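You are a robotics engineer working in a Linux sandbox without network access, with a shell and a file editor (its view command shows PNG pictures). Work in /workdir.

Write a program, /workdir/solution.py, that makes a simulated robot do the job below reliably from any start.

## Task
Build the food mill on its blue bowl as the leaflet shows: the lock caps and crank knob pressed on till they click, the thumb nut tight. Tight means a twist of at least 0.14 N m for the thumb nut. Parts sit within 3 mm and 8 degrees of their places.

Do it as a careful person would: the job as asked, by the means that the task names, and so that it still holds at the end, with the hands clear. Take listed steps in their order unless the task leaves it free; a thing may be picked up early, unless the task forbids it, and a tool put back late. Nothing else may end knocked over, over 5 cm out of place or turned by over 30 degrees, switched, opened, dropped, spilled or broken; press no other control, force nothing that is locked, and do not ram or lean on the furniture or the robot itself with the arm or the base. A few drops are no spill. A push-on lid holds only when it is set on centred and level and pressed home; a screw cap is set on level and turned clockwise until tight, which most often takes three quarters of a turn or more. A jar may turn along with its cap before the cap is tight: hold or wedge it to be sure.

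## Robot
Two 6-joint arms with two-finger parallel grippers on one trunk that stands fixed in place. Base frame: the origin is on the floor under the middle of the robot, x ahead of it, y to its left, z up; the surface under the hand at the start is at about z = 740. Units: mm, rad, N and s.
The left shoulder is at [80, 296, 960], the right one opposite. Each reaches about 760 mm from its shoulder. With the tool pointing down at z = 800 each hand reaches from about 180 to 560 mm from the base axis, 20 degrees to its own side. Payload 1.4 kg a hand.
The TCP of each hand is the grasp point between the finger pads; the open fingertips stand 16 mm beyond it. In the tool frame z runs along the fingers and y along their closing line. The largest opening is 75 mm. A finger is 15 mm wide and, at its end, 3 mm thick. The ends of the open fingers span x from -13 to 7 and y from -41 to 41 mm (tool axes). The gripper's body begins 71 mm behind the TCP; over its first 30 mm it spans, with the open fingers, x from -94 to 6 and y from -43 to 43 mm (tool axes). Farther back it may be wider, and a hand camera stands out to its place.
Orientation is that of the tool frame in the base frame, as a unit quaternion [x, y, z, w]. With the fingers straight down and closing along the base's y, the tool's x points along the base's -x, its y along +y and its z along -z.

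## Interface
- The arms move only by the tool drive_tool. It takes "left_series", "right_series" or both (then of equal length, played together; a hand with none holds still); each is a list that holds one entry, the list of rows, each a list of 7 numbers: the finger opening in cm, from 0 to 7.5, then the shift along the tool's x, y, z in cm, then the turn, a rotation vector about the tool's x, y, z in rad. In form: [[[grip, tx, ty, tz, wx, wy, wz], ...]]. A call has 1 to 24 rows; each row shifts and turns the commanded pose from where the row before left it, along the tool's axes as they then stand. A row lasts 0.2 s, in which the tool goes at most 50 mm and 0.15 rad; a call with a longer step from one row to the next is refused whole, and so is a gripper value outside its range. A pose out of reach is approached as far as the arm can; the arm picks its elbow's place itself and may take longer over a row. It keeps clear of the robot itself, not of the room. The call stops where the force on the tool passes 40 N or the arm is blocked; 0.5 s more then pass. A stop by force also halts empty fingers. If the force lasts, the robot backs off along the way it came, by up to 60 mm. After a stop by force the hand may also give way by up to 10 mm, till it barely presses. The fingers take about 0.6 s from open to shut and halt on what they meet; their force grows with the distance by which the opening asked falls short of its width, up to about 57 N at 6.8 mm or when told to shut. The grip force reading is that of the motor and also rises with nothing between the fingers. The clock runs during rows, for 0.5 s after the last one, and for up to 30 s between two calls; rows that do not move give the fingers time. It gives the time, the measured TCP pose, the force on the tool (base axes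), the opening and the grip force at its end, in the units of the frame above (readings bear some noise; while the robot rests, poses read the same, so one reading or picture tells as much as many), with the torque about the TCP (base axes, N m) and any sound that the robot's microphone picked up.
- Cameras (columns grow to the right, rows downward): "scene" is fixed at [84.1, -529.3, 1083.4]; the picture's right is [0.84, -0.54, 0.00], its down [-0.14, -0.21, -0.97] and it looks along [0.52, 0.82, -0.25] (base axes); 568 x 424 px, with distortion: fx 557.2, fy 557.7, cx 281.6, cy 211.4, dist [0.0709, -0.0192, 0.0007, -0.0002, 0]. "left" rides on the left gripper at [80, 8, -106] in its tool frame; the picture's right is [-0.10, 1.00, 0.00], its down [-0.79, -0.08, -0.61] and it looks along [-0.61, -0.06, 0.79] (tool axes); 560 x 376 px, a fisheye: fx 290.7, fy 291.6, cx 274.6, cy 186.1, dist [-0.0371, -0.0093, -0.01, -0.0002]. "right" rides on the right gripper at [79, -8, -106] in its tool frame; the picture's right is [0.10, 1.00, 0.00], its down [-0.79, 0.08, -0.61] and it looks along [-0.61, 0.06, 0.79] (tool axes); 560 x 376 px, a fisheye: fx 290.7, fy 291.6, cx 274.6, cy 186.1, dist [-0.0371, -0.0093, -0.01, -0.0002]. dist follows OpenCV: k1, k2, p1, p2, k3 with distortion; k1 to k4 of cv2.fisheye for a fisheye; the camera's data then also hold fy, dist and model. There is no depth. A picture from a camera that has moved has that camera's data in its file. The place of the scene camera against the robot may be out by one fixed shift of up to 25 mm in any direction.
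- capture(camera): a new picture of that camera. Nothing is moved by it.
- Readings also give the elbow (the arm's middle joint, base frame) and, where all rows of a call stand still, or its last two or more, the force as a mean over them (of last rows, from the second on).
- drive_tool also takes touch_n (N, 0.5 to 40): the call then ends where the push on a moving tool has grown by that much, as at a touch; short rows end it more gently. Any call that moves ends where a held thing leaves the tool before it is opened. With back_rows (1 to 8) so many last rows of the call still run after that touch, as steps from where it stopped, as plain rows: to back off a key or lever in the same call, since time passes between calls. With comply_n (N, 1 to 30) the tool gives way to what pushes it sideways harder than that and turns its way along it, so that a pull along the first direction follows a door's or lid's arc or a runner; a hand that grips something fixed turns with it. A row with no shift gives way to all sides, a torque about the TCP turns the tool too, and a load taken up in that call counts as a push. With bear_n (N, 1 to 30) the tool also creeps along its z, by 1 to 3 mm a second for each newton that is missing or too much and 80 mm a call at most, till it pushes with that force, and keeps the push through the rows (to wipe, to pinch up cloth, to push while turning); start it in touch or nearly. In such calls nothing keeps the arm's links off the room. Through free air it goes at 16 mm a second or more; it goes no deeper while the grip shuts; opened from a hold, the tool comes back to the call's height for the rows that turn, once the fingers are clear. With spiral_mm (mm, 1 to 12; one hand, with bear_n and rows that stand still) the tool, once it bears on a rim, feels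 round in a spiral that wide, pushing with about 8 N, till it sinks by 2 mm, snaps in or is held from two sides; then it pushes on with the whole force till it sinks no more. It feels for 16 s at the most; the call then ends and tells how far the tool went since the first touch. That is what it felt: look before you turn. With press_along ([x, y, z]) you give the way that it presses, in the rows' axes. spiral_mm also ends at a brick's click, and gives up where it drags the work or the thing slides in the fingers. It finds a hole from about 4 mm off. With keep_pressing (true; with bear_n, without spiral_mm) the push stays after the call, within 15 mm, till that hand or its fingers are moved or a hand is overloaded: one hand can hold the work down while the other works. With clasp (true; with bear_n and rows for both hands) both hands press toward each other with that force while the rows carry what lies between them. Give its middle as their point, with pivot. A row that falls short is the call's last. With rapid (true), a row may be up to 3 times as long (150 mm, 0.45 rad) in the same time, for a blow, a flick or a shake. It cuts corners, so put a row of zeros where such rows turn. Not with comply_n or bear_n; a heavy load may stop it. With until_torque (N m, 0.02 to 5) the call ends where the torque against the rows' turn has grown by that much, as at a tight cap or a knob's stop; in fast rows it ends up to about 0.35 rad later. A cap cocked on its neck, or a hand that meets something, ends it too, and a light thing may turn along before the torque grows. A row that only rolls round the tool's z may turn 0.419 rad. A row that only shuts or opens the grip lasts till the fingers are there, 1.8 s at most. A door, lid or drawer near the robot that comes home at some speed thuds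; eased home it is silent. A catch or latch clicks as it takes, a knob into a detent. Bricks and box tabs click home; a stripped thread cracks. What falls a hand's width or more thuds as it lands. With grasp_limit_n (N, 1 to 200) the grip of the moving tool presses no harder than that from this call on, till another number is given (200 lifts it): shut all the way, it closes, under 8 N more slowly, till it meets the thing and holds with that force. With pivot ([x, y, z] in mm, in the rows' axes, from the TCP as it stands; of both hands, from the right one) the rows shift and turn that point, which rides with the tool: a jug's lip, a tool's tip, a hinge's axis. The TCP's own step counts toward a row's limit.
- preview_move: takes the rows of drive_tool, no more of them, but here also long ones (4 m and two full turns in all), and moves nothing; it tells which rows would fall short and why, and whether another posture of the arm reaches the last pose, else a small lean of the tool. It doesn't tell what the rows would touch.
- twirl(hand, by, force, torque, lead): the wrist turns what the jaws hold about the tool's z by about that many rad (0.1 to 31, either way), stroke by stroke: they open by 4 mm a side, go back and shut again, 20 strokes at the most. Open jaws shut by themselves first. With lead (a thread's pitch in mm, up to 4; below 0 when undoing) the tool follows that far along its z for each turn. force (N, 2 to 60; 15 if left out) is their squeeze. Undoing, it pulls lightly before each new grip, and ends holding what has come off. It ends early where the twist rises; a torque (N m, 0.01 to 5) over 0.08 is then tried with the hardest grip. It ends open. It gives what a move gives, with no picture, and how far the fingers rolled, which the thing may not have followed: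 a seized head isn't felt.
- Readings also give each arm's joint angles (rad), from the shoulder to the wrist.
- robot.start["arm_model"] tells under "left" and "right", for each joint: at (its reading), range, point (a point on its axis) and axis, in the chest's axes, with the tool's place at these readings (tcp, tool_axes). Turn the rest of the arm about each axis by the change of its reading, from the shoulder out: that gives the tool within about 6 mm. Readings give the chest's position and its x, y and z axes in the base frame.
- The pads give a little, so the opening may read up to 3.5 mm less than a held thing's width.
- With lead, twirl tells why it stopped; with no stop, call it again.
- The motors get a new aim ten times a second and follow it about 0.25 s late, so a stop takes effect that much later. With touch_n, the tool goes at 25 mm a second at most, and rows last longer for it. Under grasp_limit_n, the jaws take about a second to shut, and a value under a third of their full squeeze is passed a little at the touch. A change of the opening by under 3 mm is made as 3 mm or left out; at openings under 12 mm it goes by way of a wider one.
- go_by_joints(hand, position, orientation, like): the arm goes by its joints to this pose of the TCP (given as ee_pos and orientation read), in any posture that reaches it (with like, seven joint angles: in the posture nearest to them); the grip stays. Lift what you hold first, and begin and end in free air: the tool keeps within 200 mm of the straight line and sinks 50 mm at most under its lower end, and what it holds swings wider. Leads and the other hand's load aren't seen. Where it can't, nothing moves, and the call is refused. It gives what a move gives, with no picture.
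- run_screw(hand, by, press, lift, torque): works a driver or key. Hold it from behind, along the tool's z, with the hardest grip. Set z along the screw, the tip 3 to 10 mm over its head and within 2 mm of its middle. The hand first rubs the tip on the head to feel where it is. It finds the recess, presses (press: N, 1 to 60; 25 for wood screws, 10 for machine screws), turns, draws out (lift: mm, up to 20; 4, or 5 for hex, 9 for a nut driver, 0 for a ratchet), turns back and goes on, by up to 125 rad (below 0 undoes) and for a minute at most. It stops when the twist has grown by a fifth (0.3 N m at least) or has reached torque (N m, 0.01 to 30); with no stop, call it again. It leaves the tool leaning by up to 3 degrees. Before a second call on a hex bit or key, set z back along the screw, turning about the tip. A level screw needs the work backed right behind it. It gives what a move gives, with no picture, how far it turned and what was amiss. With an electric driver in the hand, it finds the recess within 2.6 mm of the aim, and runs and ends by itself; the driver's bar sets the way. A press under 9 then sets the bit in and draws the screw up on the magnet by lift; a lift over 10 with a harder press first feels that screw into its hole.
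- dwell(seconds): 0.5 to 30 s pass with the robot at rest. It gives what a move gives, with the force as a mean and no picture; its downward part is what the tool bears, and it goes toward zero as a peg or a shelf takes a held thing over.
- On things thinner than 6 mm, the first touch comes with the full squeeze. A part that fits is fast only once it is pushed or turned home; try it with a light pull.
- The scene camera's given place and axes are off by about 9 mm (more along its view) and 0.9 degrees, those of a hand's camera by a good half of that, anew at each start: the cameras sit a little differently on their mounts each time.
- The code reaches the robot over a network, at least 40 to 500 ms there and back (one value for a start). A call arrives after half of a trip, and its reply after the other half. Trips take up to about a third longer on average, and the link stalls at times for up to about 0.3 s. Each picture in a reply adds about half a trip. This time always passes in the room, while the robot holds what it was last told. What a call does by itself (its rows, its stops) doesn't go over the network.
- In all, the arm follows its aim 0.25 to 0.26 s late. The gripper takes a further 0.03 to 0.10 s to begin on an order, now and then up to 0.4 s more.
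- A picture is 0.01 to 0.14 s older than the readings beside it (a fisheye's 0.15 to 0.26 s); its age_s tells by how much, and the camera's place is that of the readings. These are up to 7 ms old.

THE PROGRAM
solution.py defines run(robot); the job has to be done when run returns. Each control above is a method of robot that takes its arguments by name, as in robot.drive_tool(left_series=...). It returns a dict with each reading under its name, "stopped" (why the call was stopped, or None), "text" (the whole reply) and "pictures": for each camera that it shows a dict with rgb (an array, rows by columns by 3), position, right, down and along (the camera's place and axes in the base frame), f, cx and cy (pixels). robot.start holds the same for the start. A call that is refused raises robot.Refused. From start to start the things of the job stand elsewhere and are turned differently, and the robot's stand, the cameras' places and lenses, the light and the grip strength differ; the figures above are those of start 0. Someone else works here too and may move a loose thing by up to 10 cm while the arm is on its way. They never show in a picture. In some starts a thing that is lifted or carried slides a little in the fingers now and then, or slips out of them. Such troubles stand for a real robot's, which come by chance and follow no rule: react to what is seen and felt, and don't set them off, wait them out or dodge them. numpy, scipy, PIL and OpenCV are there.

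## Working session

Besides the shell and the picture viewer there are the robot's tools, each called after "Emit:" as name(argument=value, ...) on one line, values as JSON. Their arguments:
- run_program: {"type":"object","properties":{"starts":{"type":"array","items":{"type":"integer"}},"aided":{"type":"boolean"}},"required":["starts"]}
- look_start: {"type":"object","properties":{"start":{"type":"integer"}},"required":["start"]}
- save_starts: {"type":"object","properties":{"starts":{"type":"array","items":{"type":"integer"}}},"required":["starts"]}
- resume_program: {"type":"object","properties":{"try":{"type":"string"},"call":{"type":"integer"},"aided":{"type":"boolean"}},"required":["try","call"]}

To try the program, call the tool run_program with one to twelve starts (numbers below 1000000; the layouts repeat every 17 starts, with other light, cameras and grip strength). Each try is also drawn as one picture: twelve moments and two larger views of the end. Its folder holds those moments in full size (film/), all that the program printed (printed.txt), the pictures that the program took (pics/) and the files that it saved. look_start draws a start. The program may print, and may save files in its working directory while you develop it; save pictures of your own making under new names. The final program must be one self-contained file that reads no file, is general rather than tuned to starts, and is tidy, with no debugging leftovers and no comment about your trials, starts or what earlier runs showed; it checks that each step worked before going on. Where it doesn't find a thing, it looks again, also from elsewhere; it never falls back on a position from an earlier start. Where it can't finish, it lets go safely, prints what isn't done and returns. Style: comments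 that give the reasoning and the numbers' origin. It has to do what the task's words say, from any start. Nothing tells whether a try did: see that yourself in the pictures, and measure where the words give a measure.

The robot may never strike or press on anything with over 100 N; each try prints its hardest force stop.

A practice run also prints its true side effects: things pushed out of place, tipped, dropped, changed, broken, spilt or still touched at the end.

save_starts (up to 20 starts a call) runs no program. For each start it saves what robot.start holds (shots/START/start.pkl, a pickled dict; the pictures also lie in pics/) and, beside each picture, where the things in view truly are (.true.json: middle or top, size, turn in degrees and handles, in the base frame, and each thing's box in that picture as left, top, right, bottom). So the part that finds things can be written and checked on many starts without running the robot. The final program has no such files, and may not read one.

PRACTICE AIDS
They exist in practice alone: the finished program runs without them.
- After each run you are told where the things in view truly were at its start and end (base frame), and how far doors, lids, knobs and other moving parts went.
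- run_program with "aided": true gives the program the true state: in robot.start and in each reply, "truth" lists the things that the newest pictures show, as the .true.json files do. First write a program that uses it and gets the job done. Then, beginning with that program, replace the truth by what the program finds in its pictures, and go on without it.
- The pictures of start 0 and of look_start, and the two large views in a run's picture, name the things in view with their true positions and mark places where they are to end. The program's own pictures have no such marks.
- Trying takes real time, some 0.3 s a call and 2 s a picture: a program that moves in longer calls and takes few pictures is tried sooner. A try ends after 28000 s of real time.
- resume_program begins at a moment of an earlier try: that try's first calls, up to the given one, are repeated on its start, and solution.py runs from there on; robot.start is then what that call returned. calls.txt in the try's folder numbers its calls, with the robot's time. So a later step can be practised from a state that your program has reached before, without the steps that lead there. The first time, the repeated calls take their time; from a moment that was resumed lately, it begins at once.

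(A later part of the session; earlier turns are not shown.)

```bash
cd /workdir; cat src/a_math.py src/b_solids.py src/c_parts.py
```

```text
import itertools
import math
import re

import cv2
import numpy as np
from scipy import ndimage
from scipy.linalg import block_diag
from scipy.spatial import ConvexHull

# ----------------------------------------------------------------------------------------------
# Frames. Lengths are mm and angles rad; a pose is a 4x4 matrix; a twist is (shift, turn).
# ----------------------------------------------------------------------------------------------

DEG = math.pi / 180
TABLE = 740.0                       # given height of the table; it also fixes the estimate's z
UP = np.array([0.0, 0.0, 1.0])
EYE3 = np.eye(3)
FREE = math.inf


def rot(turn):
    return cv2.Rodrigues(np.asarray(turn, float).reshape(3, 1))[0]


def turn_of(R):
    """Rotation vector of a rotation matrix."""
    w = np.array([R[2, 1] - R[1, 2], R[0, 2] - R[2, 0], R[1, 0] - R[0, 1]]) / 2
    sine, cosine = math.sqrt(w @ w), (R[0, 0] + R[1, 1] + R[2, 2] - 1) / 2
    if cosine < -0.9:
        return cv2.Rodrigues(np.ascontiguousarray(R))[0].ravel()
    return w * (math.atan2(sine, cosine) / sine) if sine > 1e-12 else w


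def rot_x(a):
    return rot((a, 0, 0))


def rot_y(a):
    return rot((0, a, 0))


def rot_z(a):
    return rot((0, 0, a))


def quaternion_matrix(q):
    v, w = np.asarray(q[:3], float), q[3]
    return rot(unit(v) * 2 * math.atan2(norm(v), w))


def norm(v):
    return np.linalg.norm(v, axis=-1)


def unit(v):
    v = np.asarray(v, float)
    return v / np.maximum(norm(v), 1e-12)[..., None]


def cross(a, b):
    return np.array([a[1] * b[2] - a[2] * b[1], a[2] * b[0] - a[0] * b[2], a[0] * b[1] - a[1] * b[0]])


def skew(v):
    return np.array([[0, -v[2], v[1]], [v[2], 0, -v[0]], [-v[1], v[0], 0]])


def wrap(a, period=2 * math.pi):
    return (a + period / 2) % period - period / 2


def frame(R=EYE3, p=(0, 0, 0)):
    T = np.eye(4)
    T[:3, :3], T[:3, 3] = R, p
    return T


def shift(x=0.0, y=0.0, z=0.0):
    return frame(EYE3, (x, y, z))


def raised(T, by):
    return shift(z=by) @ T


def turning(point, a):
    """A turn about the vertical through a point."""
    return frame(rot_z(a), point - rot_z(a) @ point)


def inv(T):
    return frame(T[:3, :3].T, -T[:3, :3].T @ T[:3, 3])


def apply(T, X):
    return np.asarray(X, float) @ T[:3, :3].T + T[:3, 3]


def pose_of(twist):
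    return frame(rot(twist[3:]), twist[:3])


def twist_of(T):
    return np.concatenate([T[:3, 3], turn_of(T[:3, :3])])


def adjoint(T):
    """Carries a twist given in frame T into T's parent frame."""
    A = np.zeros((6, 6))
    A[:3, :3] = A[3:, 3:] = T[:3, :3]
    A[:3, 3:] = skew(T[:3, 3]) @ T[:3, :3]
    return A


def yaw_of(T):
    return math.atan2(T[1, 0], T[0, 0])


def tilt_of(T):
    return math.acos(min(1.0, max(-1.0, T[2, 2])))


def angle_between(a, b):
    return math.acos(min(1.0, max(-1.0, float(unit(a) @ unit(b)))))


def spreads(mm, degrees):
    """Standard deviations of a twist from one value or three for each of its halves."""
    return np.concatenate([np.ones(3) * mm, np.ones(3) * degrees * DEG])


# ----------------------------------------------------------------------------------------------
# Solids. Each can list the edges that an eye may see, tell which rays it blocks, and give the
# distance of points from it. So one model serves both for seeing and for keeping clear.
# ----------------------------------------------------------------------------------------------

def sample_line(a, b, gap):
    """Evenly spaced points on a segment, with their tangents."""
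    a, b = np.asarray(a, float), np.asarray(b, float)
    n = max(1, int(round(norm(b - a) / gap)))
    return a + ((np.arange(n) + 0.5) / n)[:, None] * (b - a), np.tile(unit(b - a), (n, 1))


def sample_circle(x, y, z, r, gap):
    n = int(np.clip(2 * math.pi * r / gap, 12, 96))
    a = np.arange(n) * 2 * math.pi / n
    return (np.column_stack([x + r * np.cos(a), y + r * np.sin(a), np.full(n, z)]),
            np.column_stack([-np.sin(a), np.cos(a), np.zeros(n)]))


class Lathe:
    """A closed (radius, height) profile turned about a vertical axis."""

    def __init__(self, profile, at=(0, 0), soft=()):
        self.corners = np.array(profile, float)
        self.at = np.array([at[0], at[1], 0.0])
        self.soft = soft            # corners that show no edge
        a, b = self.corners, np.roll(self.corners, -1, 0)
        off_axis = a[:, 0] + b[:, 0] > 0
        self.a, self.b = a[off_axis], b[off_axis]

    def hull_points(self):
        return np.vstack([sample_circle(*self.at[:2], z, r, 1e3)[0] for r, z in self.corners])

    def edges(self, eye, gap):
        found = [sample_circle(*self.at[:2], z, r, gap) for i, (r, z) in enumerate(self.corners)
                 if r > 0 and i not in self.soft]
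        e = eye - self.at
        bearing, away = math.atan2(e[1], e[0]), max(math.hypot(e[0], e[1]), 1e-6)
        for (r0, z0), (r1, z1) in zip(self.a, self.b):
            if z1 - z0 < 1.5:
                continue
            # An outer wall's outline runs where the line of sight grazes its cone.
            cosine = (r0 + (e[2] - z0) * (r1 - r0) / (z1 - z0)) / away
            if abs(cosine) < 1:
                for a in (bearing + math.acos(cosine), bearing - math.acos(cosine)):
                    ray = np.array([math.cos(a), math.sin(a), 0])
                    found.append(sample_line(self.at + r0 * ray + z0 * UP, self.at + r1 * ray + z1 * UP, gap))
        return found

    def blocks(self, origin, direction, length):
        ox, oy, oz = (origin - self.at).T[:, :, None]
        dx, dy, dz = direction.T[:, :, None]
        (r0, z0), (r1, z1) = self.a.T, self.b.T
        flat, far = z0 == z1, length[:, None]
        near = 0.4                  # so that a point isn't hidden by its own surface
        with np.errstate(all='ignore'):
            t = (z0[flat] - oz) / dz
            r = np.hypot(ox + t * dx, oy + t * dy)
            hit = ((t > near) & (t < far) & ((r - r0[flat]) * (r - r1[flat]) < 0)).any(1)
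            r0, z0, r1, z1 = r0[~flat], z0[~flat], r1[~flat], z1[~flat]
            slope = (r1 - r0) / (z1 - z0)
            m, n = r0 + slope * (oz - z0), slope * dz
            a, b, c = dx * dx + dy * dy - n * n, ox * dx + oy * dy - m * n, ox * ox + oy * oy - m * m
            # A ray that only grazes (chord under 0.8 mm) belongs to the outline.
            root = np.sqrt(np.where(b * b - a * c > (near * a) ** 2, b * b - a * c, np.nan))
            for t in ((root - b) / a, (-root - b) / a):
                z = oz + t * dz
                hit |= ((t > near) & (t < far) & ((z - z0) * (z - z1) < 0)).any(1)
        return hit

    def distance(self, X):
        X = X - self.at
        p = np.column_stack([np.hypot(X[:, 0], X[:, 1]), X[:, 2]])[:, None]
        side, to = self.b - self.a, p - self.a
        t = np.clip((to * side).sum(2) / (side * side).sum(1), 0, 1)
        d = norm(to - t[..., None] * side).min(1)
        with np.errstate(all='ignore'):
            level = to[..., 1] / side[:, 1]
            crossings = (((self.a[:, 1] > p[..., 1]) != (self.b[:, 1] > p[..., 1]))
                         & (level * side[:, 0] > to[..., 0])).sum(1)
        return np.where(crossings % 2 == 1, -d, d)


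class Hull:
    """The convex hull of some points; its visible edges are given as segments and circles."""

    def __init__(self, points, lines=(), circles=(), grow=0.0):
        self.points, self.lines, self.circles = np.array(points, float), lines, circles
        planes = ConvexHull(self.points).equations
        planes = planes[np.unique(planes.round(5), axis=0, return_index=True)[1]]
        self.normals, self.offsets = planes[:, :3], grow - planes[:, 3]

    def hull_points(self):
        return self.points

    def edges(self, eye, gap):
        return ([sample_line(a, b, gap) for a, b in self.lines]
                + [sample_circle(*circle, gap) for circle in self.circles])

    def blocks(self, origin, direction, length):
        rate = direction @ self.normals.T
        rate[np.abs(rate) < 1e-9] = 1e-9
        t = (self.offsets + 1e-6 - origin @ self.normals.T) / rate
        enters = np.maximum(np.where(rate < 0, t, -np.inf).max(1), 0)
        return np.minimum(np.where(rate > 0, t, np.inf).min(1), length) > enters + 0.4

    def distance(self, X):
        """Exact in front of a face, too small (so on the safe side) off a corner."""
        return (X @ self.normals.T - self.offsets).max(1)


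def prism(outline, z0, z1, holes=(), seams=()):
    """A convex outline drawn up from z0 to z1. Seams are sides that merge into another solid."""
    lines = []
    for i, a in enumerate(outline):
        b = outline[(i + 1) % len(outline)]
        if i not in seams:
            lines += [((*a, z0), (*b, z0)), ((*a, z1), (*b, z1))]
            if (i - 1) % len(outline) not in seams:
                lines.append(((*a, z0), (*a, z1)))
    return Hull([(*a, z) for a in outline for z in (z0, z1)], lines, [(x, 0, z1, r) for x, r in holes])


def bar(x0, x1, half, z0, z1, holes=(), seams=()):
    """A box along x; its sides 1 and 3 are the ends at x1 and x0."""
    return prism([(x0, -half), (x1, -half), (x1, half), (x0, half)], z0, z1, holes, seams)


def rod(r, z0, z1, at=(0, 0), soft=()):
    return Lathe([(0, z0), (r, z0), (r, z1), (0, z1)], at, soft)


def tube(bore, r, z0, z1):
    return Lathe([(bore, z0), (r, z0), (r, z1), (bore, z1)])


class Shape:
    """A union of solids."""

    def __init__(self, *solids):
        self.solids = solids
        self.points = np.vstack([s.hull_points() for s in solids])
        self.cloud = np.vstack([self.points] + [X for s in solids for X, _ in s.edges(UP, 20.0)])
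        low, high = self.points.min(0), self.points.max(0)
        self.middle, self.height = (low + high) / 2, high[2]
        self.radius = norm(self.points - self.middle).max()
        self.spread = norm(self.points[:, :2] - self.middle[:2]).max()

    def edges(self, eye, gap):
        found = [e for s in self.solids for e in s.edges(eye, gap)]
        return np.vstack([e[0] for e in found]), np.vstack([e[1] for e in found])

    def hides(self, X, eye):
        """Which of the points X the shape hides from the eye (all in the shape's frame)."""
        length = norm(eye - X)
        direction = (eye - X) / length[:, None]
        along = np.clip(((self.middle - X) * direction).sum(1), 0, length)
        near = np.flatnonzero(norm(X + along[:, None] * direction - self.middle) < self.radius + 2)
        hidden = np.zeros(len(X), bool)
        for solid in self.solids:
            if len(near):
                hit = solid.blocks(X[near], direction[near], length[near])
                hidden[near[hit]] = True
                near = near[~hit]
        return hidden

    def clearance(self, X, enough):
        """Least distance of the points X from the shape, up to 'enough'."""
        X = X[norm(X - self.middle) < self.radius + enough]
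        return min([enough] + [s.distance(X).min() for s in self.solids]) if len(X) else enough


# ----------------------------------------------------------------------------------------------
# Models of the parts and of the gripper, measured from close pictures. A part's origin is the
# middle of its foot as it stands in the finished mill, with z up along its bore.
# ----------------------------------------------------------------------------------------------

POST_X, PIN_X = 73.0, 48.0          # the hopper's posts and the crank's pin, from the mill's axis


def ear(side):
    """One of the hopper's two ears, with its post."""
    outline = [(side * 62, -13), (side * 85, -13), (side * 85, 13), (side * 62, 13)]
    return prism(outline, 64.3, 70, seams=(3,)), rod(4, 70, 92.2, (side * POST_X, 0), soft=(1,))


def blade(start, pieces=5):
    """One of the rotor's two blades, as flat pieces: it curls up by 16 mm over 143 degrees."""
    def corner(i, r, under=0):
        a = start + (143 * i / pieces - 2) * DEG
        return r * math.cos(a), r * math.sin(a), 0.2 + 16.2 * (i / pieces) ** 2.3 - under

    return [Hull([corner(k, r, under) for k in (i, i + 1) for r in (9, 36.5) for under in (0, 0.2)],
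                 [(corner(i, 36.5), corner(i + 1, 36.5))]
                 + [(corner(k, 11), corner(k, 36.5)) for k in (i, i + 1) if k in (0, pieces)])
            for i in range(pieces)]


SHAPES = {
    'bowl': Shape(Lathe([(0, 0), (48, 0), (62.8, 33.3), (62.8, 62), (57.6, 62), (57.6, 33.7), (45, 9), (0, 9)])),
    'hopper': Shape(Lathe([(32, 0), (42, 0), (42, 18), (53.5, 18), (53.5, 11), (56, 11), (56, 18), (64, 18), (64, 21),
                           (43.5, 21), (62.5, 69.1), (59, 69.1), (38.7, 12), (38.7, 3), (32, 3)], soft=(2, 3, 4, 6, 9)),
                    *ear(1), *ear(-1)),
    'disc': Shape(Lathe([(0, 0), (38, 0), (38, 2.4), (5.9, 2.4), (5.9, 28.5), (0, 28.5)], soft=(3,))),
    'rotor': Shape(Lathe([(0, 0), (10.5, 0), (10.5, 34), (5.5, 34), (5.5, 78), (4.5, 78), (4.5, 87.5), (2.9, 87.5),
                          (2.9, 99), (0, 99)], soft=(1, 3, 5, 7)), *blade(0), *blade(math.pi)),
    'spring': Shape(Lathe([(6, 0), (7.6, 0), (7.6, 19.8), (6, 19.8)], soft=(0, 3))),
    'collar': Shape(tube(6.5, 10.9, 0, 10)),
    'bridge': Shape(bar(-84.3, 84.3, 11, 0, 10.1, holes=[(0, 6.2), (POST_X, 4.5), (-POST_X, 4.5)])),
    'cap': Shape(rod(8.25, 0, 16.4)),
    'crank': Shape(tube(4.8, 10.9, 0, 10), bar(9, PIN_X - 5, 6.9, 0, 6.2, seams=(1, 3)),
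                   rod(8.9, 0, 6.3, (PIN_X, 0)), rod(4, 6.3, 26, (PIN_X, 0), soft=(1,))),
    'nut': Shape(Lathe([(0, 0), (7.4, 0), (7.4, 13.3), (13.4, 13.3), (13.4, 21.6), (0, 21.6)])),
    'knob': Shape(Lathe([(5.2, 0), (11, 0), (11, 31.3), (0, 31.3), (0, 21), (5.2, 21)], soft=(5,))),
}


# The ways a part may rest, as tilt and roll in degrees: first as it is laid out, then as it may
# land when dropped. The rotor lies on its blades' rim and its tip; the other large parts stay upright.
UPRIGHT, ON_SIDE = (0, 0), (90, 0)
RESTS = {'spring': [UPRIGHT, ON_SIDE], 'collar': [UPRIGHT, ON_SIDE], 'cap': [UPRIGHT, ON_SIDE],
         'knob': [ON_SIDE, UPRIGHT], 'nut': [UPRIGHT, (65, 0), ON_SIDE, (180, 0)],
         'bridge': [UPRIGHT, (90, 90)], 'crank': [UPRIGHT, (90, 87.6), (90, -87.6)], 'rotor': [UPRIGHT, (109, 150)]}


def resting(name, tilt=0.0, roll=0.0):
    """Pose of a part that touches z = 0 with its middle over the origin: rolled about its axis,
    then tilted toward +x."""
    R = rot_y(tilt) @ rot_z(roll)
    T = frame(R, -R @ SHAPES[name].middle)
    return raised(T, -apply(T, SHAPES[name].points)[:, 2].min())


def rests(name):
    return [resting(name, tilt * DEG, roll * DEG) for tilt, roll in RESTS.get(name, [UPRIGHT])]


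def attitude(pose):
    return tilt_of(pose), math.atan2(pose[2, 1], -pose[2, 0])


def fallen(pose):
    return tilt_of(pose) > 40 * DEG


def slanted(pose):
    """Neither upright nor upside down."""
    return abs(pose[2, 2]) < 0.975


def landed(name, pose, tilt=None):
    """The pose on the table under this one, with the given tilt or else the next one it can fall to."""
    now, roll = attitude(pose)
    if tilt is None:
        tilt = max(t for t, _ in RESTS.get(name, []) + [UPRIGHT, (180, 0)] if t < now / DEG + 10) * DEG
    heading = yaw_of(pose @ frame(rot_z(-roll) @ rot_y(-now)))
    return frame(rot_z(heading), (*apply(pose, SHAPES[name].middle)[:2], TABLE)) @ resting(name, tilt, roll)


# A finger in the tool's frame, from its inner face outward. Sections: (z, back x, thickness).
FINGER_FRONT = 6.5
FINGER_SECTIONS = [(16, -5.7, 2.65), (-10.3, -30, 7.1), (-40, -62, 19.3), (-56, -94, 26)]


def finger_shape(side):
    corners = [[(x, side * y, z) for x in (FINGER_FRONT, back) for y in (0, thick)]
               for z, back, thick in FINGER_SECTIONS]
    # Grown by 1 mm, so that no edge is looked for right beside the finger's own.
    return Shape(*(Hull(a + b, grow=1.0) for a, b in zip(corners, corners[1:])))


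def finger_cloud(side):
    """Points along a finger's four long edges, 3 mm apart near its tip."""
    z = -np.concatenate([np.arange(-16, 10, 3), np.arange(10, 57, 5.75)])
    depth, back, thick = np.array(FINGER_SECTIONS).T
    back, thick = np.interp(-z, -depth, back), np.interp(-z, -depth, thick)
    return np.vstack([np.column_stack([back + (FINGER_FRONT - back) * k, side * y, z])
                      for k in (0, 0.5, 1) for y in (0 * z, thick)])


FINGERS = {side: finger_shape(side) for side in (1, -1)}
FINGER_CLOUDS = {side: finger_cloud(side) for side in (1, -1)}
PALM = Shape(Hull(list(itertools.product((-94, 7), (-50, 50), (-56, -100))), grow=1.0))
PALM_CLOUD = np.array([(x, y, -58) for x in np.linspace(-94, 7, 9) for y in np.linspace(-45, 45, 9)])
# Balls (centres, radius) about the camera with its rod, and about the motor and the wrist.
HAND_BALLS = [(np.array([(80, -10, -106), (80, 10, -106), (90, 0, -120), (45, 0, -115)]), 24.0),
              (np.array([(-43, 0, -105), (-43, 0, -140), (-43, 0, -175)]), 45.0)]
BODY = Shape(Hull(list(itertools.product((6, 114), (-34, 34), (-82, -144)))),
             Hull(list(itertools.product((-90, 4), (-46, 46), (-100, -220)))))


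def gripper_shapes(T, opening):
    return [(FINGERS[s], T @ shift(y=s * opening / 2)) for s in (1, -1)] + [(PALM, T)]


def gripper_cloud(opening):
    return np.vstack([FINGER_CLOUDS[s] + (0, s * opening / 2, 0) for s in (1, -1)] + [PALM_CLOUD])


class FingerOutline:
    """The open fingers' outline as their own camera sees it: the outer edge, the tip, and the
    inner face's back edge."""

    middle, radius = np.array([0.0, 0.0, -10.0]), 45.0

    def __init__(self, opening):
        self.half = opening / 2

    def edges(self, eye, gap):
        outer = [(FINGER_FRONT, 2.95, 14), (FINGER_FRONT, 7.1, -10.3), (FINGER_FRONT, 22.2, -47)]
        inner = [(-8.6, 0, 13), (-13.4, 0, 8), (-19.7, 0, 0), (-25.8, 0, -10), (-32.2, 0, -20)]
        tip = [(FINGER_FRONT, 0.8, 16), (FINGER_FRONT, 2.0, 16)]
        found = []
        for line, step in ((outer, 2.0), (inner, 2.0), (tip, 0.4)):
            for side in (1, -1):
                X = (np.array(line) + (0, self.half, 0)) * (1, side, 1)
                found += [sample_line(a, b, step) for a, b in zip(X, X[1:])]
        return np.vstack([e[0] for e in found]), np.vstack([e[1] for e in found])

    def hides(self, X, eye):
        return np.zeros(len(X), bool)
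```

```bash
cd /workdir; cat src/d_sight.py src/e_kin.py src/f_belief.py
```

```text
# ----------------------------------------------------------------------------------------------
# Seeing. A thing's pose is measured by laying its model's edges over those of a picture.
# ----------------------------------------------------------------------------------------------

class View:
    """One picture of a hand's fisheye, with the states that both arms had when it was taken."""

    BINS = 8                        # edge directions told apart in the coarse search

    def __init__(self, picture, hand, states):
        self.hand, self.states = hand, states
        self.rgb = picture['rgb']
        self.focal = np.array([picture['f'], picture['fy']])
        self.centre = np.array([picture['cx'], picture['cy']])
        self.k = np.array(picture['dist'])
        self.size = np.array(self.rgb.shape[1::-1])
        # The lens blurs light, not grey values: edges lie unbiased only in the squared picture.
        self.light = cv2.GaussianBlur((self.rgb.astype(np.float32) / 255) ** 2, (0, 0), 0.6)
        steps = norm(np.diff(self.light[20:200:3, 120:440], axis=1))
        self.grain = float(np.median(steps / (self.light[20:200:3, 121:440].mean(2) + 0.02)))
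        self.strength, self.tints = None, {}

    def pixel(self, x):
        """Pixels of points in the camera's frame (OpenCV's fisheye model)."""
        r = np.maximum(np.hypot(x[..., 0], x[..., 1]), 1e-9)
        angle = np.arctan2(r, x[..., 2])
        return x[..., :2] * (angle * self.stretch(angle) / r)[..., None] * self.focal + self.centre

    def stretch(self, angle):
        t, k = np.minimum(angle, 1.25) ** 2, self.k
        return 1 + t * (k[0] + t * (k[1] + t * (k[2] + t * k[3])))

    def ray(self, uv):
        m = (np.asarray(uv, float) - self.centre) / self.focal
        r = angle = np.maximum(norm(m), 1e-9)
        for _ in range(8):
            angle = r / self.stretch(angle)
        return np.concatenate([m * (np.sin(angle) / r)[..., None], np.cos(angle)[..., None]], -1)

    def inside(self, uv):
        """Within the frame and short of the fisheye's dark rim."""
        return ((uv > 4) & (uv < self.size - 5)).all(-1) & (norm(uv - self.centre) < 268)

    def sample(self, image, uv):
        """Interpolated values at an array (rows, columns, 2) of pixels."""
        return cv2.remap(image, uv.astype(np.float32), None, cv2.INTER_LINEAR, borderMode=cv2.BORDER_REPLICATE)

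    def linearise(self, T, X):
        """Pixels of a thing's points X, and their change with a twist in the thing's frame."""
        x = apply(T, X)
        uv = self.pixel(x)
        slide = np.stack([self.pixel(x + 0.01 * T[:3, i]) - uv for i in range(3)], -1) / 0.01
        return uv, np.concatenate([slide, np.cross(X[:, None], slide)], -1)

    def edge_score(self, uv, normals):
        """Mean edge strength (0 to 1) across the normals, for many placings uv of some points."""
        if self.strength is None:
            smooth = cv2.GaussianBlur(np.log(self.light + 0.02), (0, 0), 1.0)
            gx, gy = cv2.Sobel(smooth, -1, 1, 0, scale=1 / 8), cv2.Sobel(smooth, -1, 0, 1, scale=1 / 8)
            xx, xy, yy = (gx * gx).sum(2), (gx * gy).sum(2), (gy * gy).sum(2)
            a = np.arange(self.BINS) * math.pi / self.BINS
            g = np.sqrt(np.maximum([c * c * xx + 2 * c * s * xy + s * s * yy
                                    for c, s in zip(np.cos(a).tolist(), np.sin(a).tolist())], 0))
            g = np.maximum(g - np.roll(g, self.BINS // 2, 0) - 0.3 * self.grain, 0)
            self.strength = (g / (g + 0.12)).astype(np.float16)
        bins = np.round(np.arctan2(normals[:, 1], normals[:, 0]) * self.BINS / math.pi).astype(int) % self.BINS
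        uv = np.clip(uv + 0.5, 0, self.size - 1).astype(int)
        return self.strength[bins, uv[..., 1], uv[..., 0]].mean(-1, dtype=np.float32)

    def nearest_edges(self, uv, normals, reach):
        """For each point, how far along its normal the likeliest edge lies, and its weight."""
        steps = np.arange(-reach - 1, reach + 1.01, 0.5)
        across = uv[:, None] + steps[None, :, None] * normals[:, None]
        along = (normals[:, ::-1] * (1.1, -1.1))[:, None]
        profile = sum(self.sample(self.light, across + k * along) for k in (-1, 0, 1)) / 3
        slope, level = norm(profile[:, 2:] - profile[:, :-2]), profile[:, 1:-1].mean(2) + 0.02
        peak = (slope[:, 1:-1] >= slope[:, :-2]) & (slope[:, 1:-1] > slope[:, 2:])
        merit = peak * np.sqrt(slope / level)[:, 1:-1] * np.exp(-0.5 * (steps[2:-2] / (0.6 * reach)) ** 2)
        i, j = np.arange(len(uv)), merit.argmax(1) + 1
        a, b, c = slope[i, j - 1], slope[i, j], slope[i, j + 1]
        offset = steps[1:-1][j] + 0.25 * (a - c) / np.minimum(a - 2 * b + c, -1e-9)
        weight = np.clip((b / level[i, j] - 1.3 * self.grain - 0.01) / (0.08 + self.grain), 0, 1)
        weight *= merit.max(1) > 0
        return np.where(weight > 0, offset, 0), weight


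class Fit:
    """A shape laid over a picture. 'pose' is in the camera's frame; 'screens' lists the shapes
    that may hide it, with their poses in that frame."""

    def __init__(self, view, shape, pose, screens):
        self.view, self.shape, self.pose, self.screens = view, shape, pose, screens
        self.match = self.seen = 0.0
        self.information, self.pull = np.zeros((6, 6)), np.zeros(6)
        self.trace()

    def trace(self):
        """Lists the edge points that the camera should see, about 3 pixels apart."""
        view, T = self.view, self.pose
        eye = inv(T)[:3, 3]
        self.scale = norm(eye - self.shape.middle) / view.focal[0]          # mm a pixel
        X, tangents = self.shape.edges(eye, max(3 * self.scale, self.shape.radius / 22))
        own = np.flatnonzero(~self.shape.hides(X, eye))
        keep = own[view.inside(view.pixel(apply(T, X[own])))]
        for shape, pose in self.screens:
            into = inv(pose)
            keep = keep[~shape.hides(apply(into @ T, X[keep]), into[:3, 3])]
        self.X, self.tangents, self.seen = X[keep], tangents[keep], len(keep) / max(len(own), 1)

    def project(self):
        uv, J = self.view.linearise(self.pose, self.X)
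        along = unit(np.einsum('nij,nj->ni', J[..., :3], self.tangents))
        return uv, along[:, ::-1] * (1, -1), J

    def search(self, spread):
        """Moves to the best overlap within three deviations: first over a grid of shifts in
        the picture, then over random draws of all the other freedoms."""
        uv, normals, J = (a[::len(self.X) // 120 + 1] for a in self.project())
        to_pixels = J.mean(0)
        wander = to_pixels @ spread @ to_pixels.T + 0.01 * np.eye(2)
        gain = spread @ to_pixels.T @ np.linalg.inv(wander)
        far = np.minimum(3.2 * np.sqrt(np.diag(wander)), 90)
        stride = max(1.2, math.sqrt(far.prod()) / 40)
        grid = np.stack(np.meshgrid(*(np.arange(-(f // stride), f // stride + 1) * stride for f in far)), -1)
        twists = grid.reshape(-1, 2) @ gain.T
        values, vectors = np.linalg.eigh(spread - gain @ wander @ gain.T + gain @ gain.T)
        root = vectors * np.sqrt(np.maximum(values, 0))
        firmness = np.linalg.inv(spread)
        rng = np.random.default_rng(0)
        for shrink in (1.2, 0.6, 0.3, 0.0):
            placed = uv + (twists @ J.reshape(-1, 6).T).reshape(len(twists), -1, 2)
            score = self.view.edge_score(placed, normals) - 0.006 * (twists @ firmness * twists).sum(1)
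            best = twists[np.argsort(-score)[:6]]
            twists = np.vstack([best, np.repeat(best, 80, 0) + shrink * rng.normal(size=(80 * len(best), 6)) @ root.T])
        self.pose = self.pose @ pose_of(best[0])
        self.trace()

    def refine(self, spread):
        """Fits the pose to the edges, given its covariance beforehand. 'match' becomes the
        share of the model's edge points that lie on an edge of the picture."""
        if len(self.X) < 10:
            return self
        start, firmness = self.pose, np.linalg.inv(spread)
        _, normals, J = self.project()
        J = np.einsum('ni,nij->nj', normals, J)
        unsure = math.sqrt((J @ spread * J).sum(1).mean())
        if unsure > 1.3:
            self.search(spread)
        for reach in (3.5, 2.5, 2.0, 2.0) if unsure > 0.7 else (2.5, 2.0):
            if len(self.X) < 10:
                return self
            uv, normals, J = self.project()
            J = np.einsum('ni,nij->nj', normals, J)
            offset, weight = self.view.nearest_edges(uv, normals, reach)
            # Two edges side by side blur into one, which lies between them.
            apart = uv[:, None] - uv
            sideways = np.abs((apart * normals[:, None]).sum(2))
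            twins = ((norm(apart) < 4) & (sideways > 0.9) & (sideways < 2.8)
                     & (np.abs(normals @ normals.T) > 0.9)).any(1)
            before, step = twist_of(inv(start) @ self.pose), np.zeros(6)
            for _ in range(4):
                miss = J @ step - offset
                w = weight * np.where(twins, 0.3, 1) / (1 + (miss / (reach / 4)) ** 2) / 0.45 ** 2
                self.information = J.T @ (J * w[:, None])
                step = np.linalg.solve(self.information + firmness, J.T @ (w * offset) - firmness @ before)
            miss = J @ step - offset
            self.pose, self.pull = self.pose @ pose_of(step), J.T @ (w * miss)
            self.match = float((np.minimum(2 * weight, 1) * (np.abs(miss) < np.where(twins, 1.4, 0.9))).mean())
            if reach > 2:
                self.trace()
        return self

    def evidence(self):
        """The pose, and the curvature and slope of the fit's cost there."""
        blunt = np.linalg.inv(np.eye(6) + self.information @ self.floor())
        return self.pose, blunt @ self.information, blunt @ self.pull

    def floor(self):
        """Covariance of what no number of points averages out (blur, shading, the model's own
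        errors): 0.15 pixel sideways, and 0.2 pixel on the thing's size and turn."""
        sight = self.shape.middle - inv(self.pose)[:3, 3]
        share = 0.2 * self.scale / self.shape.radius
        F = np.diag([(0.15 * self.scale) ** 2] * 3 + [(1.5 * share) ** 2] * 3)
        F[:3, :3] += share ** 2 * np.outer(sight, sight)
        A = adjoint(shift(*self.shape.middle))
        return A @ F @ A.T


# ----------------------------------------------------------------------------------------------
# The arm's kinematics, and a model of how its true pose differs from its readings.
# ----------------------------------------------------------------------------------------------

JOINTS = [0, 1, 3, 4, 5, 6]         # the third of the seven readings belongs to no joint


class Chain:
    """One arm. Its errors are 6 joint offsets, 4 bendings under weight, 3 link lengths and the
    shift (3) and tilt (2) of its foot. Their spreads are set to cover the 2 to 6 degrees and
    few millimetres that the robot's description gives."""

    SPREAD = np.array([0.9 * DEG] + [2.2 * DEG] * 5 + [0.15 * DEG, 0.2 * DEG, 0.5 * DEG, 1.0 * DEG]
                      + [1.5] * 3 + [20.0] * 3 + [0.5 * DEG, 0.8 * DEG])
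    MASS = [1.3, 1.0, 0.4, 0.4, 0.7]        # rough kg of the links; only their ratio matters

    def __init__(self, model, chest):
        self.zero = np.array(model['at'])[JOINTS]
        self.limits = np.array(model['range'])[JOINTS]
        self.points = np.array(model['point'])[JOINTS] + chest
        self.axes = unit(np.array(model['axis'])[JOINTS])
        u, _, vt = np.linalg.svd(np.array(model['tool_axes']).T)
        self.tool = frame(u @ vt, np.array(model['tcp']) + chest)
        self.foot = self.points[0]

    def forward(self, q):
        """The tool's pose, and a point on each joint's axis with the axis."""
        R, t = EYE3, np.zeros(3)
        points, axes = np.empty((6, 3)), np.empty((6, 3))
        for i in range(6):
            points[i], axes[i] = R @ self.points[i] + t, R @ self.axes[i]
            R = R @ rot(self.axes[i] * (q[i] - self.zero[i]))
            t = points[i] - R @ self.points[i]
        return frame(R, t) @ self.tool, points, axes

    def pose(self, q):
        return self.forward(q)[0]

    def wrist(self, q):
        """Balls (centres in the tool's frame, radius) about the wrist's two motors, which don't
        roll with the tool. The second one stands out sideways."""
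        T, points, axes = self.forward(q)
        drum = points[4] + 22 * axes[4] * np.sign(axes[4] @ (points[4] - points[5]))
        return [(apply(inv(T), [drum]), 37.0), (apply(inv(T), [points[3]]), 48.0)]

    def solve(self, T, q):
        """Joint angles near q that give the pose T, or None if it is out of reach."""
        q = np.array(q, float)
        lever = 200.0               # weighs a turn against a shift
        for _ in range(30):
            now, points, axes = self.forward(q)
            miss = np.concatenate([T[:3, 3] - now[:3, 3], lever * turn_of(T[:3, :3] @ now[:3, :3].T)])
            if miss @ miss < 1e-4:
                return q
            J = np.vstack([cross(axes.T, (now[:3, 3] - points).T), lever * axes.T])
            step = np.linalg.solve(J.T @ J + 4 * np.eye(6), J.T @ miss)
            q += step * min(1.0, 0.5 / np.abs(step).max())
        return None

    def guess(self, T):
        """A posture with the elbow up that points at T, for 'solve' to start from."""
        heading = math.atan2(T[1, 3] - self.foot[1], T[0, 3] - self.foot[0])
        local = rot_z(-heading) @ T[:3, :3]
        pitch = math.atan2(local[0, 2], -local[2, 2])
        roll = yaw_of(rot_y(pitch) @ local @ np.diag([-1.0, 1.0, -1.0]))
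        return np.array([-heading, 0.8, 1.2, float(np.clip(1.1 - pitch, -1.2, 1.4)), math.pi / 2, roll])

    def room(self, q):
        """Least distance of the joints from their limits."""
        return -1.0 if q is None else np.minimum(q - self.limits[:, 0], self.limits[:, 1] - q).min()

    def correction(self, q, errors):
        """The motion that takes the tool as read to the tool as it is, and how that varies
        with the errors (as twists in the base frame)."""
        read, points, axes = self.forward(q)
        weights = [(points[1] + points[2]) / 2, (points[2] + points[3]) / 2, points[4], points[5],
                   apply(read, (-40, 0, -100))]
        load = np.array([sum(axes[i] @ cross(weights[k] - points[i], -9.81e-3 * self.MASS[k] * UP)
                             for k in range(i - 1, 5)) for i in range(1, 5)])
        bent = q + errors[:6]
        bent[1:5] += errors[6:10] * load
        true, points, axes = self.forward(bent)
        links = unit(points[2:5] - points[1:4])
        true[:3, 3] += errors[10:13] @ links
        foot = shift(*(self.foot + errors[13:16])) @ frame(rot((*errors[16:], 0))) @ shift(*-self.foot)
        J = np.zeros((6, 18))
        J[:3, :6], J[3:, :6] = cross(points.T, axes.T), axes.T
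        J[:, 6:10] = J[:, 1:5] * load
        J[:3, 10:13] = links.T
        J[:, 13:] = adjoint(shift(*self.foot))[:, :5]
        return foot @ true @ inv(read), J

    def prior(self):
        """Covariance of the errors. The fingertips are off by millimetres though the angles are
        off by degrees, so the errors cancel, to about 4 mm, in the middle of the arm's range."""
        T = frame(aimed(0, 0), (500, self.foot[1], 900))
        J = self.correction(self.solve(T, self.guess(T)), np.zeros(18))[1]
        G = (adjoint(shift(*-T[:3, 3])) @ J)[:3]
        return np.linalg.inv(np.diag(self.SPREAD ** -2) + G.T @ G / 4.0 ** 2)


# ----------------------------------------------------------------------------------------------
# The estimate: one Kalman filter over the arms' errors, the cameras' mounts and every part's
# pose. Each picture of a part thus also calibrates the arm that took it.
# ----------------------------------------------------------------------------------------------

class Belief:
    def __init__(self):
        self.nodes, self.P = [], np.zeros((0, 0))

    def add(self, node, covariance):
        """Gives the node its slots in the state."""
        node.slots = len(self.P) + np.arange(len(covariance))
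        self.P = block_diag(self.P, covariance)
        self.nodes.append(node)

    def snapshot(self):
        return self.P.copy(), [dict(vars(node)) for node in self.nodes]

    def restore(self, snapshot):
        self.P = snapshot[0].copy()
        for node, fields in zip(self.nodes, snapshot[1]):
            vars(node).update(fields)

    def between(self, a, b, states=None):
        """Pose of b in a's frame (None is the base frame), and how a twist of it in its own
        frame varies with the state."""
        Ta, Ja = (np.eye(4), 0) if a is None else a.locate(len(self.P), states)
        Tb, Jb = b.locate(len(self.P), states)
        return inv(Ta) @ Tb, adjoint(inv(Tb)) @ (Jb - Ja)

    def spread(self, a, b, states=None):
        G = self.between(a, b, states)[1]
        return G @ self.P @ G.T

    def update(self, a, b, pose, information, pull=np.zeros(6), states=None):
        """Takes in that b lies at 'pose' in a's frame: an iterated Kalman step on the cost
        e'He/2 + pull'e of the twist e from that pose."""
        moved = np.zeros(len(self.P))
        for _ in range(4):
            now, G = self.between(a, b, states)
            PG = self.P @ G.T
            gain = PG @ np.linalg.inv(np.eye(6) + information @ G @ PG)
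            step = -gain @ (information @ (twist_of(inv(pose) @ now) - G @ moved) + pull) - moved
            moved += step
            for node in self.nodes:
                node.nudge(step[node.slots])
            if norm(G @ step * (1, 1, 1, 100, 100, 100)) < 1:
                break
        self.P -= gain @ information @ PG.T
        self.P = (self.P + self.P.T) / 2

    def start_over(self, prior, pictures):
        """Weighs many measurements together, which is truer than one by one where the estimate
        moves far on the way. 'prior' gives the deviations from what was thought before them, and
        its covariance; 'pictures' lists (hand, states, [(node, pose, information, pull)])."""
        for _ in range(4):
            deviation, P = prior()
            H = np.linalg.inv(P)
            g = H @ deviation
            for hand, states, measured in pictures:
                own, slack = np.zeros_like(H), hand.slots[18:]
                own[slack, slack], slope = hand.SLACK ** -2, np.zeros_like(g)
                for node, pose, information, pull in measured:
                    now, G = self.between(hand.camera, node, states)
                    own += G.T @ information @ G
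                    slope += G.T @ (information @ twist_of(inv(pose) @ now) + pull)
                # Each picture has a slack of its own.
                share = own[:, slack] @ np.linalg.inv(own[np.ix_(slack, slack)])
                H, g = H + own - share @ own[slack], g + slope - share @ slope[slack]
            self.P = np.linalg.inv((H + H.T) / 2)
            for node in self.nodes:
                node.nudge(-self.P[node.slots] @ g)

    def assume(self, a, b, pose, spread, about=np.eye(4)):
        """Takes in what contact implies. The spread is given in the frame 'about' (within b's);
        an endless one leaves that freedom open."""
        A = adjoint(inv(about)) / np.asarray(spread, float)[:, None]
        self.update(a, b, pose, A.T @ A)

    def loosen(self, thing, spread, about=None):
        """Admits that a thing may have moved; 'about' is the frame (in the base) of the spread."""
        A = np.eye(6) if about is None else adjoint(inv(thing.pose) @ about)
        self.P[np.ix_(thing.slots, thing.slots)] += A @ np.diag(np.square(spread)) @ A.T

    def put(self, thing, parent, pose, spread):
        """Starts a thing's estimate afresh, at a pose in the base frame."""
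        thing.parent, thing.known = parent, True
        thing.local = pose if parent is None else inv(parent.pose) @ pose
        self.P[thing.slots] = self.P[:, thing.slots] = 0
        self.P[thing.slots, thing.slots] = np.square(spread)

    def spin(self, thing, angle):
        """Turns a thing about its own z, with all that it carries."""
        R = frame(rot_z(angle))
        thing.local = thing.local @ R
        self.P[thing.slots] = adjoint(inv(R)) @ self.P[thing.slots]
        self.P[:, thing.slots] = self.P[:, thing.slots] @ adjoint(inv(R)).T

    def attach(self, thing, parent):
        """From now on the thing moves with the parent (a hand, a part, or None)."""
        thing.local, G = self.between(parent, thing)
        thing.parent = parent
        self.P[thing.slots] = G @ self.P
        self.P[:, thing.slots] = self.P @ G.T


class Thing:
    """A rigid thing whose pose is kept in the frame of what carries it."""

    def __init__(self, belief, name, shape, spread=np.ones(6), parent=None, local=None):
        self.name, self.shape, self.parent, self.known = name, shape, parent, local is not None
        self.local = np.eye(4) if local is None else local
        self.last_rest = None       # where it was taken from the table
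        self.astray = False         # whether it may have rolled off or tipped over
        self.seat = None            # where it is to sit, in the frame of what carries it
        belief.add(self, np.diag(np.square(spread)))

    def nudge(self, twist):
        self.local = self.local @ pose_of(twist)

    def locate(self, n, states):
        T, J = (np.eye(4), np.zeros((6, n))) if self.parent is None else self.parent.locate(n, states)
        T = T @ self.local
        J[:, self.slots] = adjoint(T)
        return T, J

    def pose_at(self, states):
        return self.local if self.parent is None else self.parent.pose_at(states) @ self.local

    @property
    def pose(self):
        return self.pose_at(None)

    @property
    def middle(self):
        return apply(self.pose, self.shape.middle)


class Tool:
    """A gripper's true frame: its reading, corrected by the arm's 18 errors and by a slack. That
    is a small twist for what those errors don't explain, and the play in the two joints that no
    weight preloads. It fades as the arm moves on."""

    LOOSE = [0, 4]
    PLAY = np.array([0.175, 0.11]) * DEG        # to either side; measured by rocking them before a camera
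    SLACK = np.concatenate([spreads(0.4, 0.08), 0.7 * PLAY])

    def __init__(self, belief, chain):
        self.belief, self.chain = belief, chain
        self.errors, self.slack_at = np.zeros(26), np.zeros(6)
        self.state, self.cache = None, (None, None)
        self.prior = block_diag(chain.prior(), np.diag(self.SLACK ** 2))
        belief.add(self, self.prior)

    def nudge(self, step):
        self.errors, self.cache = self.errors + step, (None, None)

    def carry_slack(self, q):
        """Brings the slack to these readings. A link stands still until its motor has crossed the play."""
        step, play = q - self.slack_at, self.errors[24:]
        standing = play - step[self.LOOSE]
        play = np.clip(standing, np.minimum(play, -self.PLAY), np.maximum(play, self.PLAY))
        fade = math.exp(-norm(step) / 0.4)
        keep = fade * np.concatenate([np.ones(6), np.exp(-np.abs(standing - play) / self.PLAY)])
        slots, P = self.slots[18:], self.belief.P
        P[slots] *= keep[:, None]
        P[:, slots] *= keep
        P[slots, slots] += (1 - keep ** 2) * self.SLACK ** 2
        self.nudge(np.concatenate([self.errors[:18], fade * self.errors[18:24], fade * play]) - self.errors)
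        self.slack_at = q

    def correction(self, q):
        errors = self.errors[:18].copy()
        errors[self.LOOSE] += self.errors[24:]
        return self.chain.correction(q, errors)

    def corrected(self, states):
        state = self.state if states is None else states[self]
        if self.cache[0] is not state:
            fix, J = self.correction(state.q)
            T = fix @ state.read @ pose_of(self.errors[18:24])
            self.cache = state, (T, np.hstack([J, adjoint(T), J[:, self.LOOSE]]))
        return self.cache[1]

    def locate(self, n, states):
        J = np.zeros((6, n))
        T, J[:, self.slots] = self.corrected(states)
        return T, J

    def pose_at(self, states):
        return self.corrected(states)[0]

    @property
    def pose(self):
        return self.pose_at(None)

    def pose_for(self, q):
        """The true pose at these joint readings."""
        return self.correction(q)[0] @ self.chain.pose(q) @ pose_of(self.errors[18:24])

    def joints_for(self, T, near=None):
        """The joint readings at which the tool truly has the pose T, or None."""
        q = self.chain.solve(T, self.chain.guess(T) if near is None else near)
        for _ in range(3):
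            if q is not None:
                q = self.chain.solve(inv(self.correction(q)[0]) @ T @ inv(pose_of(self.errors[18:24])), q)
        return q
```

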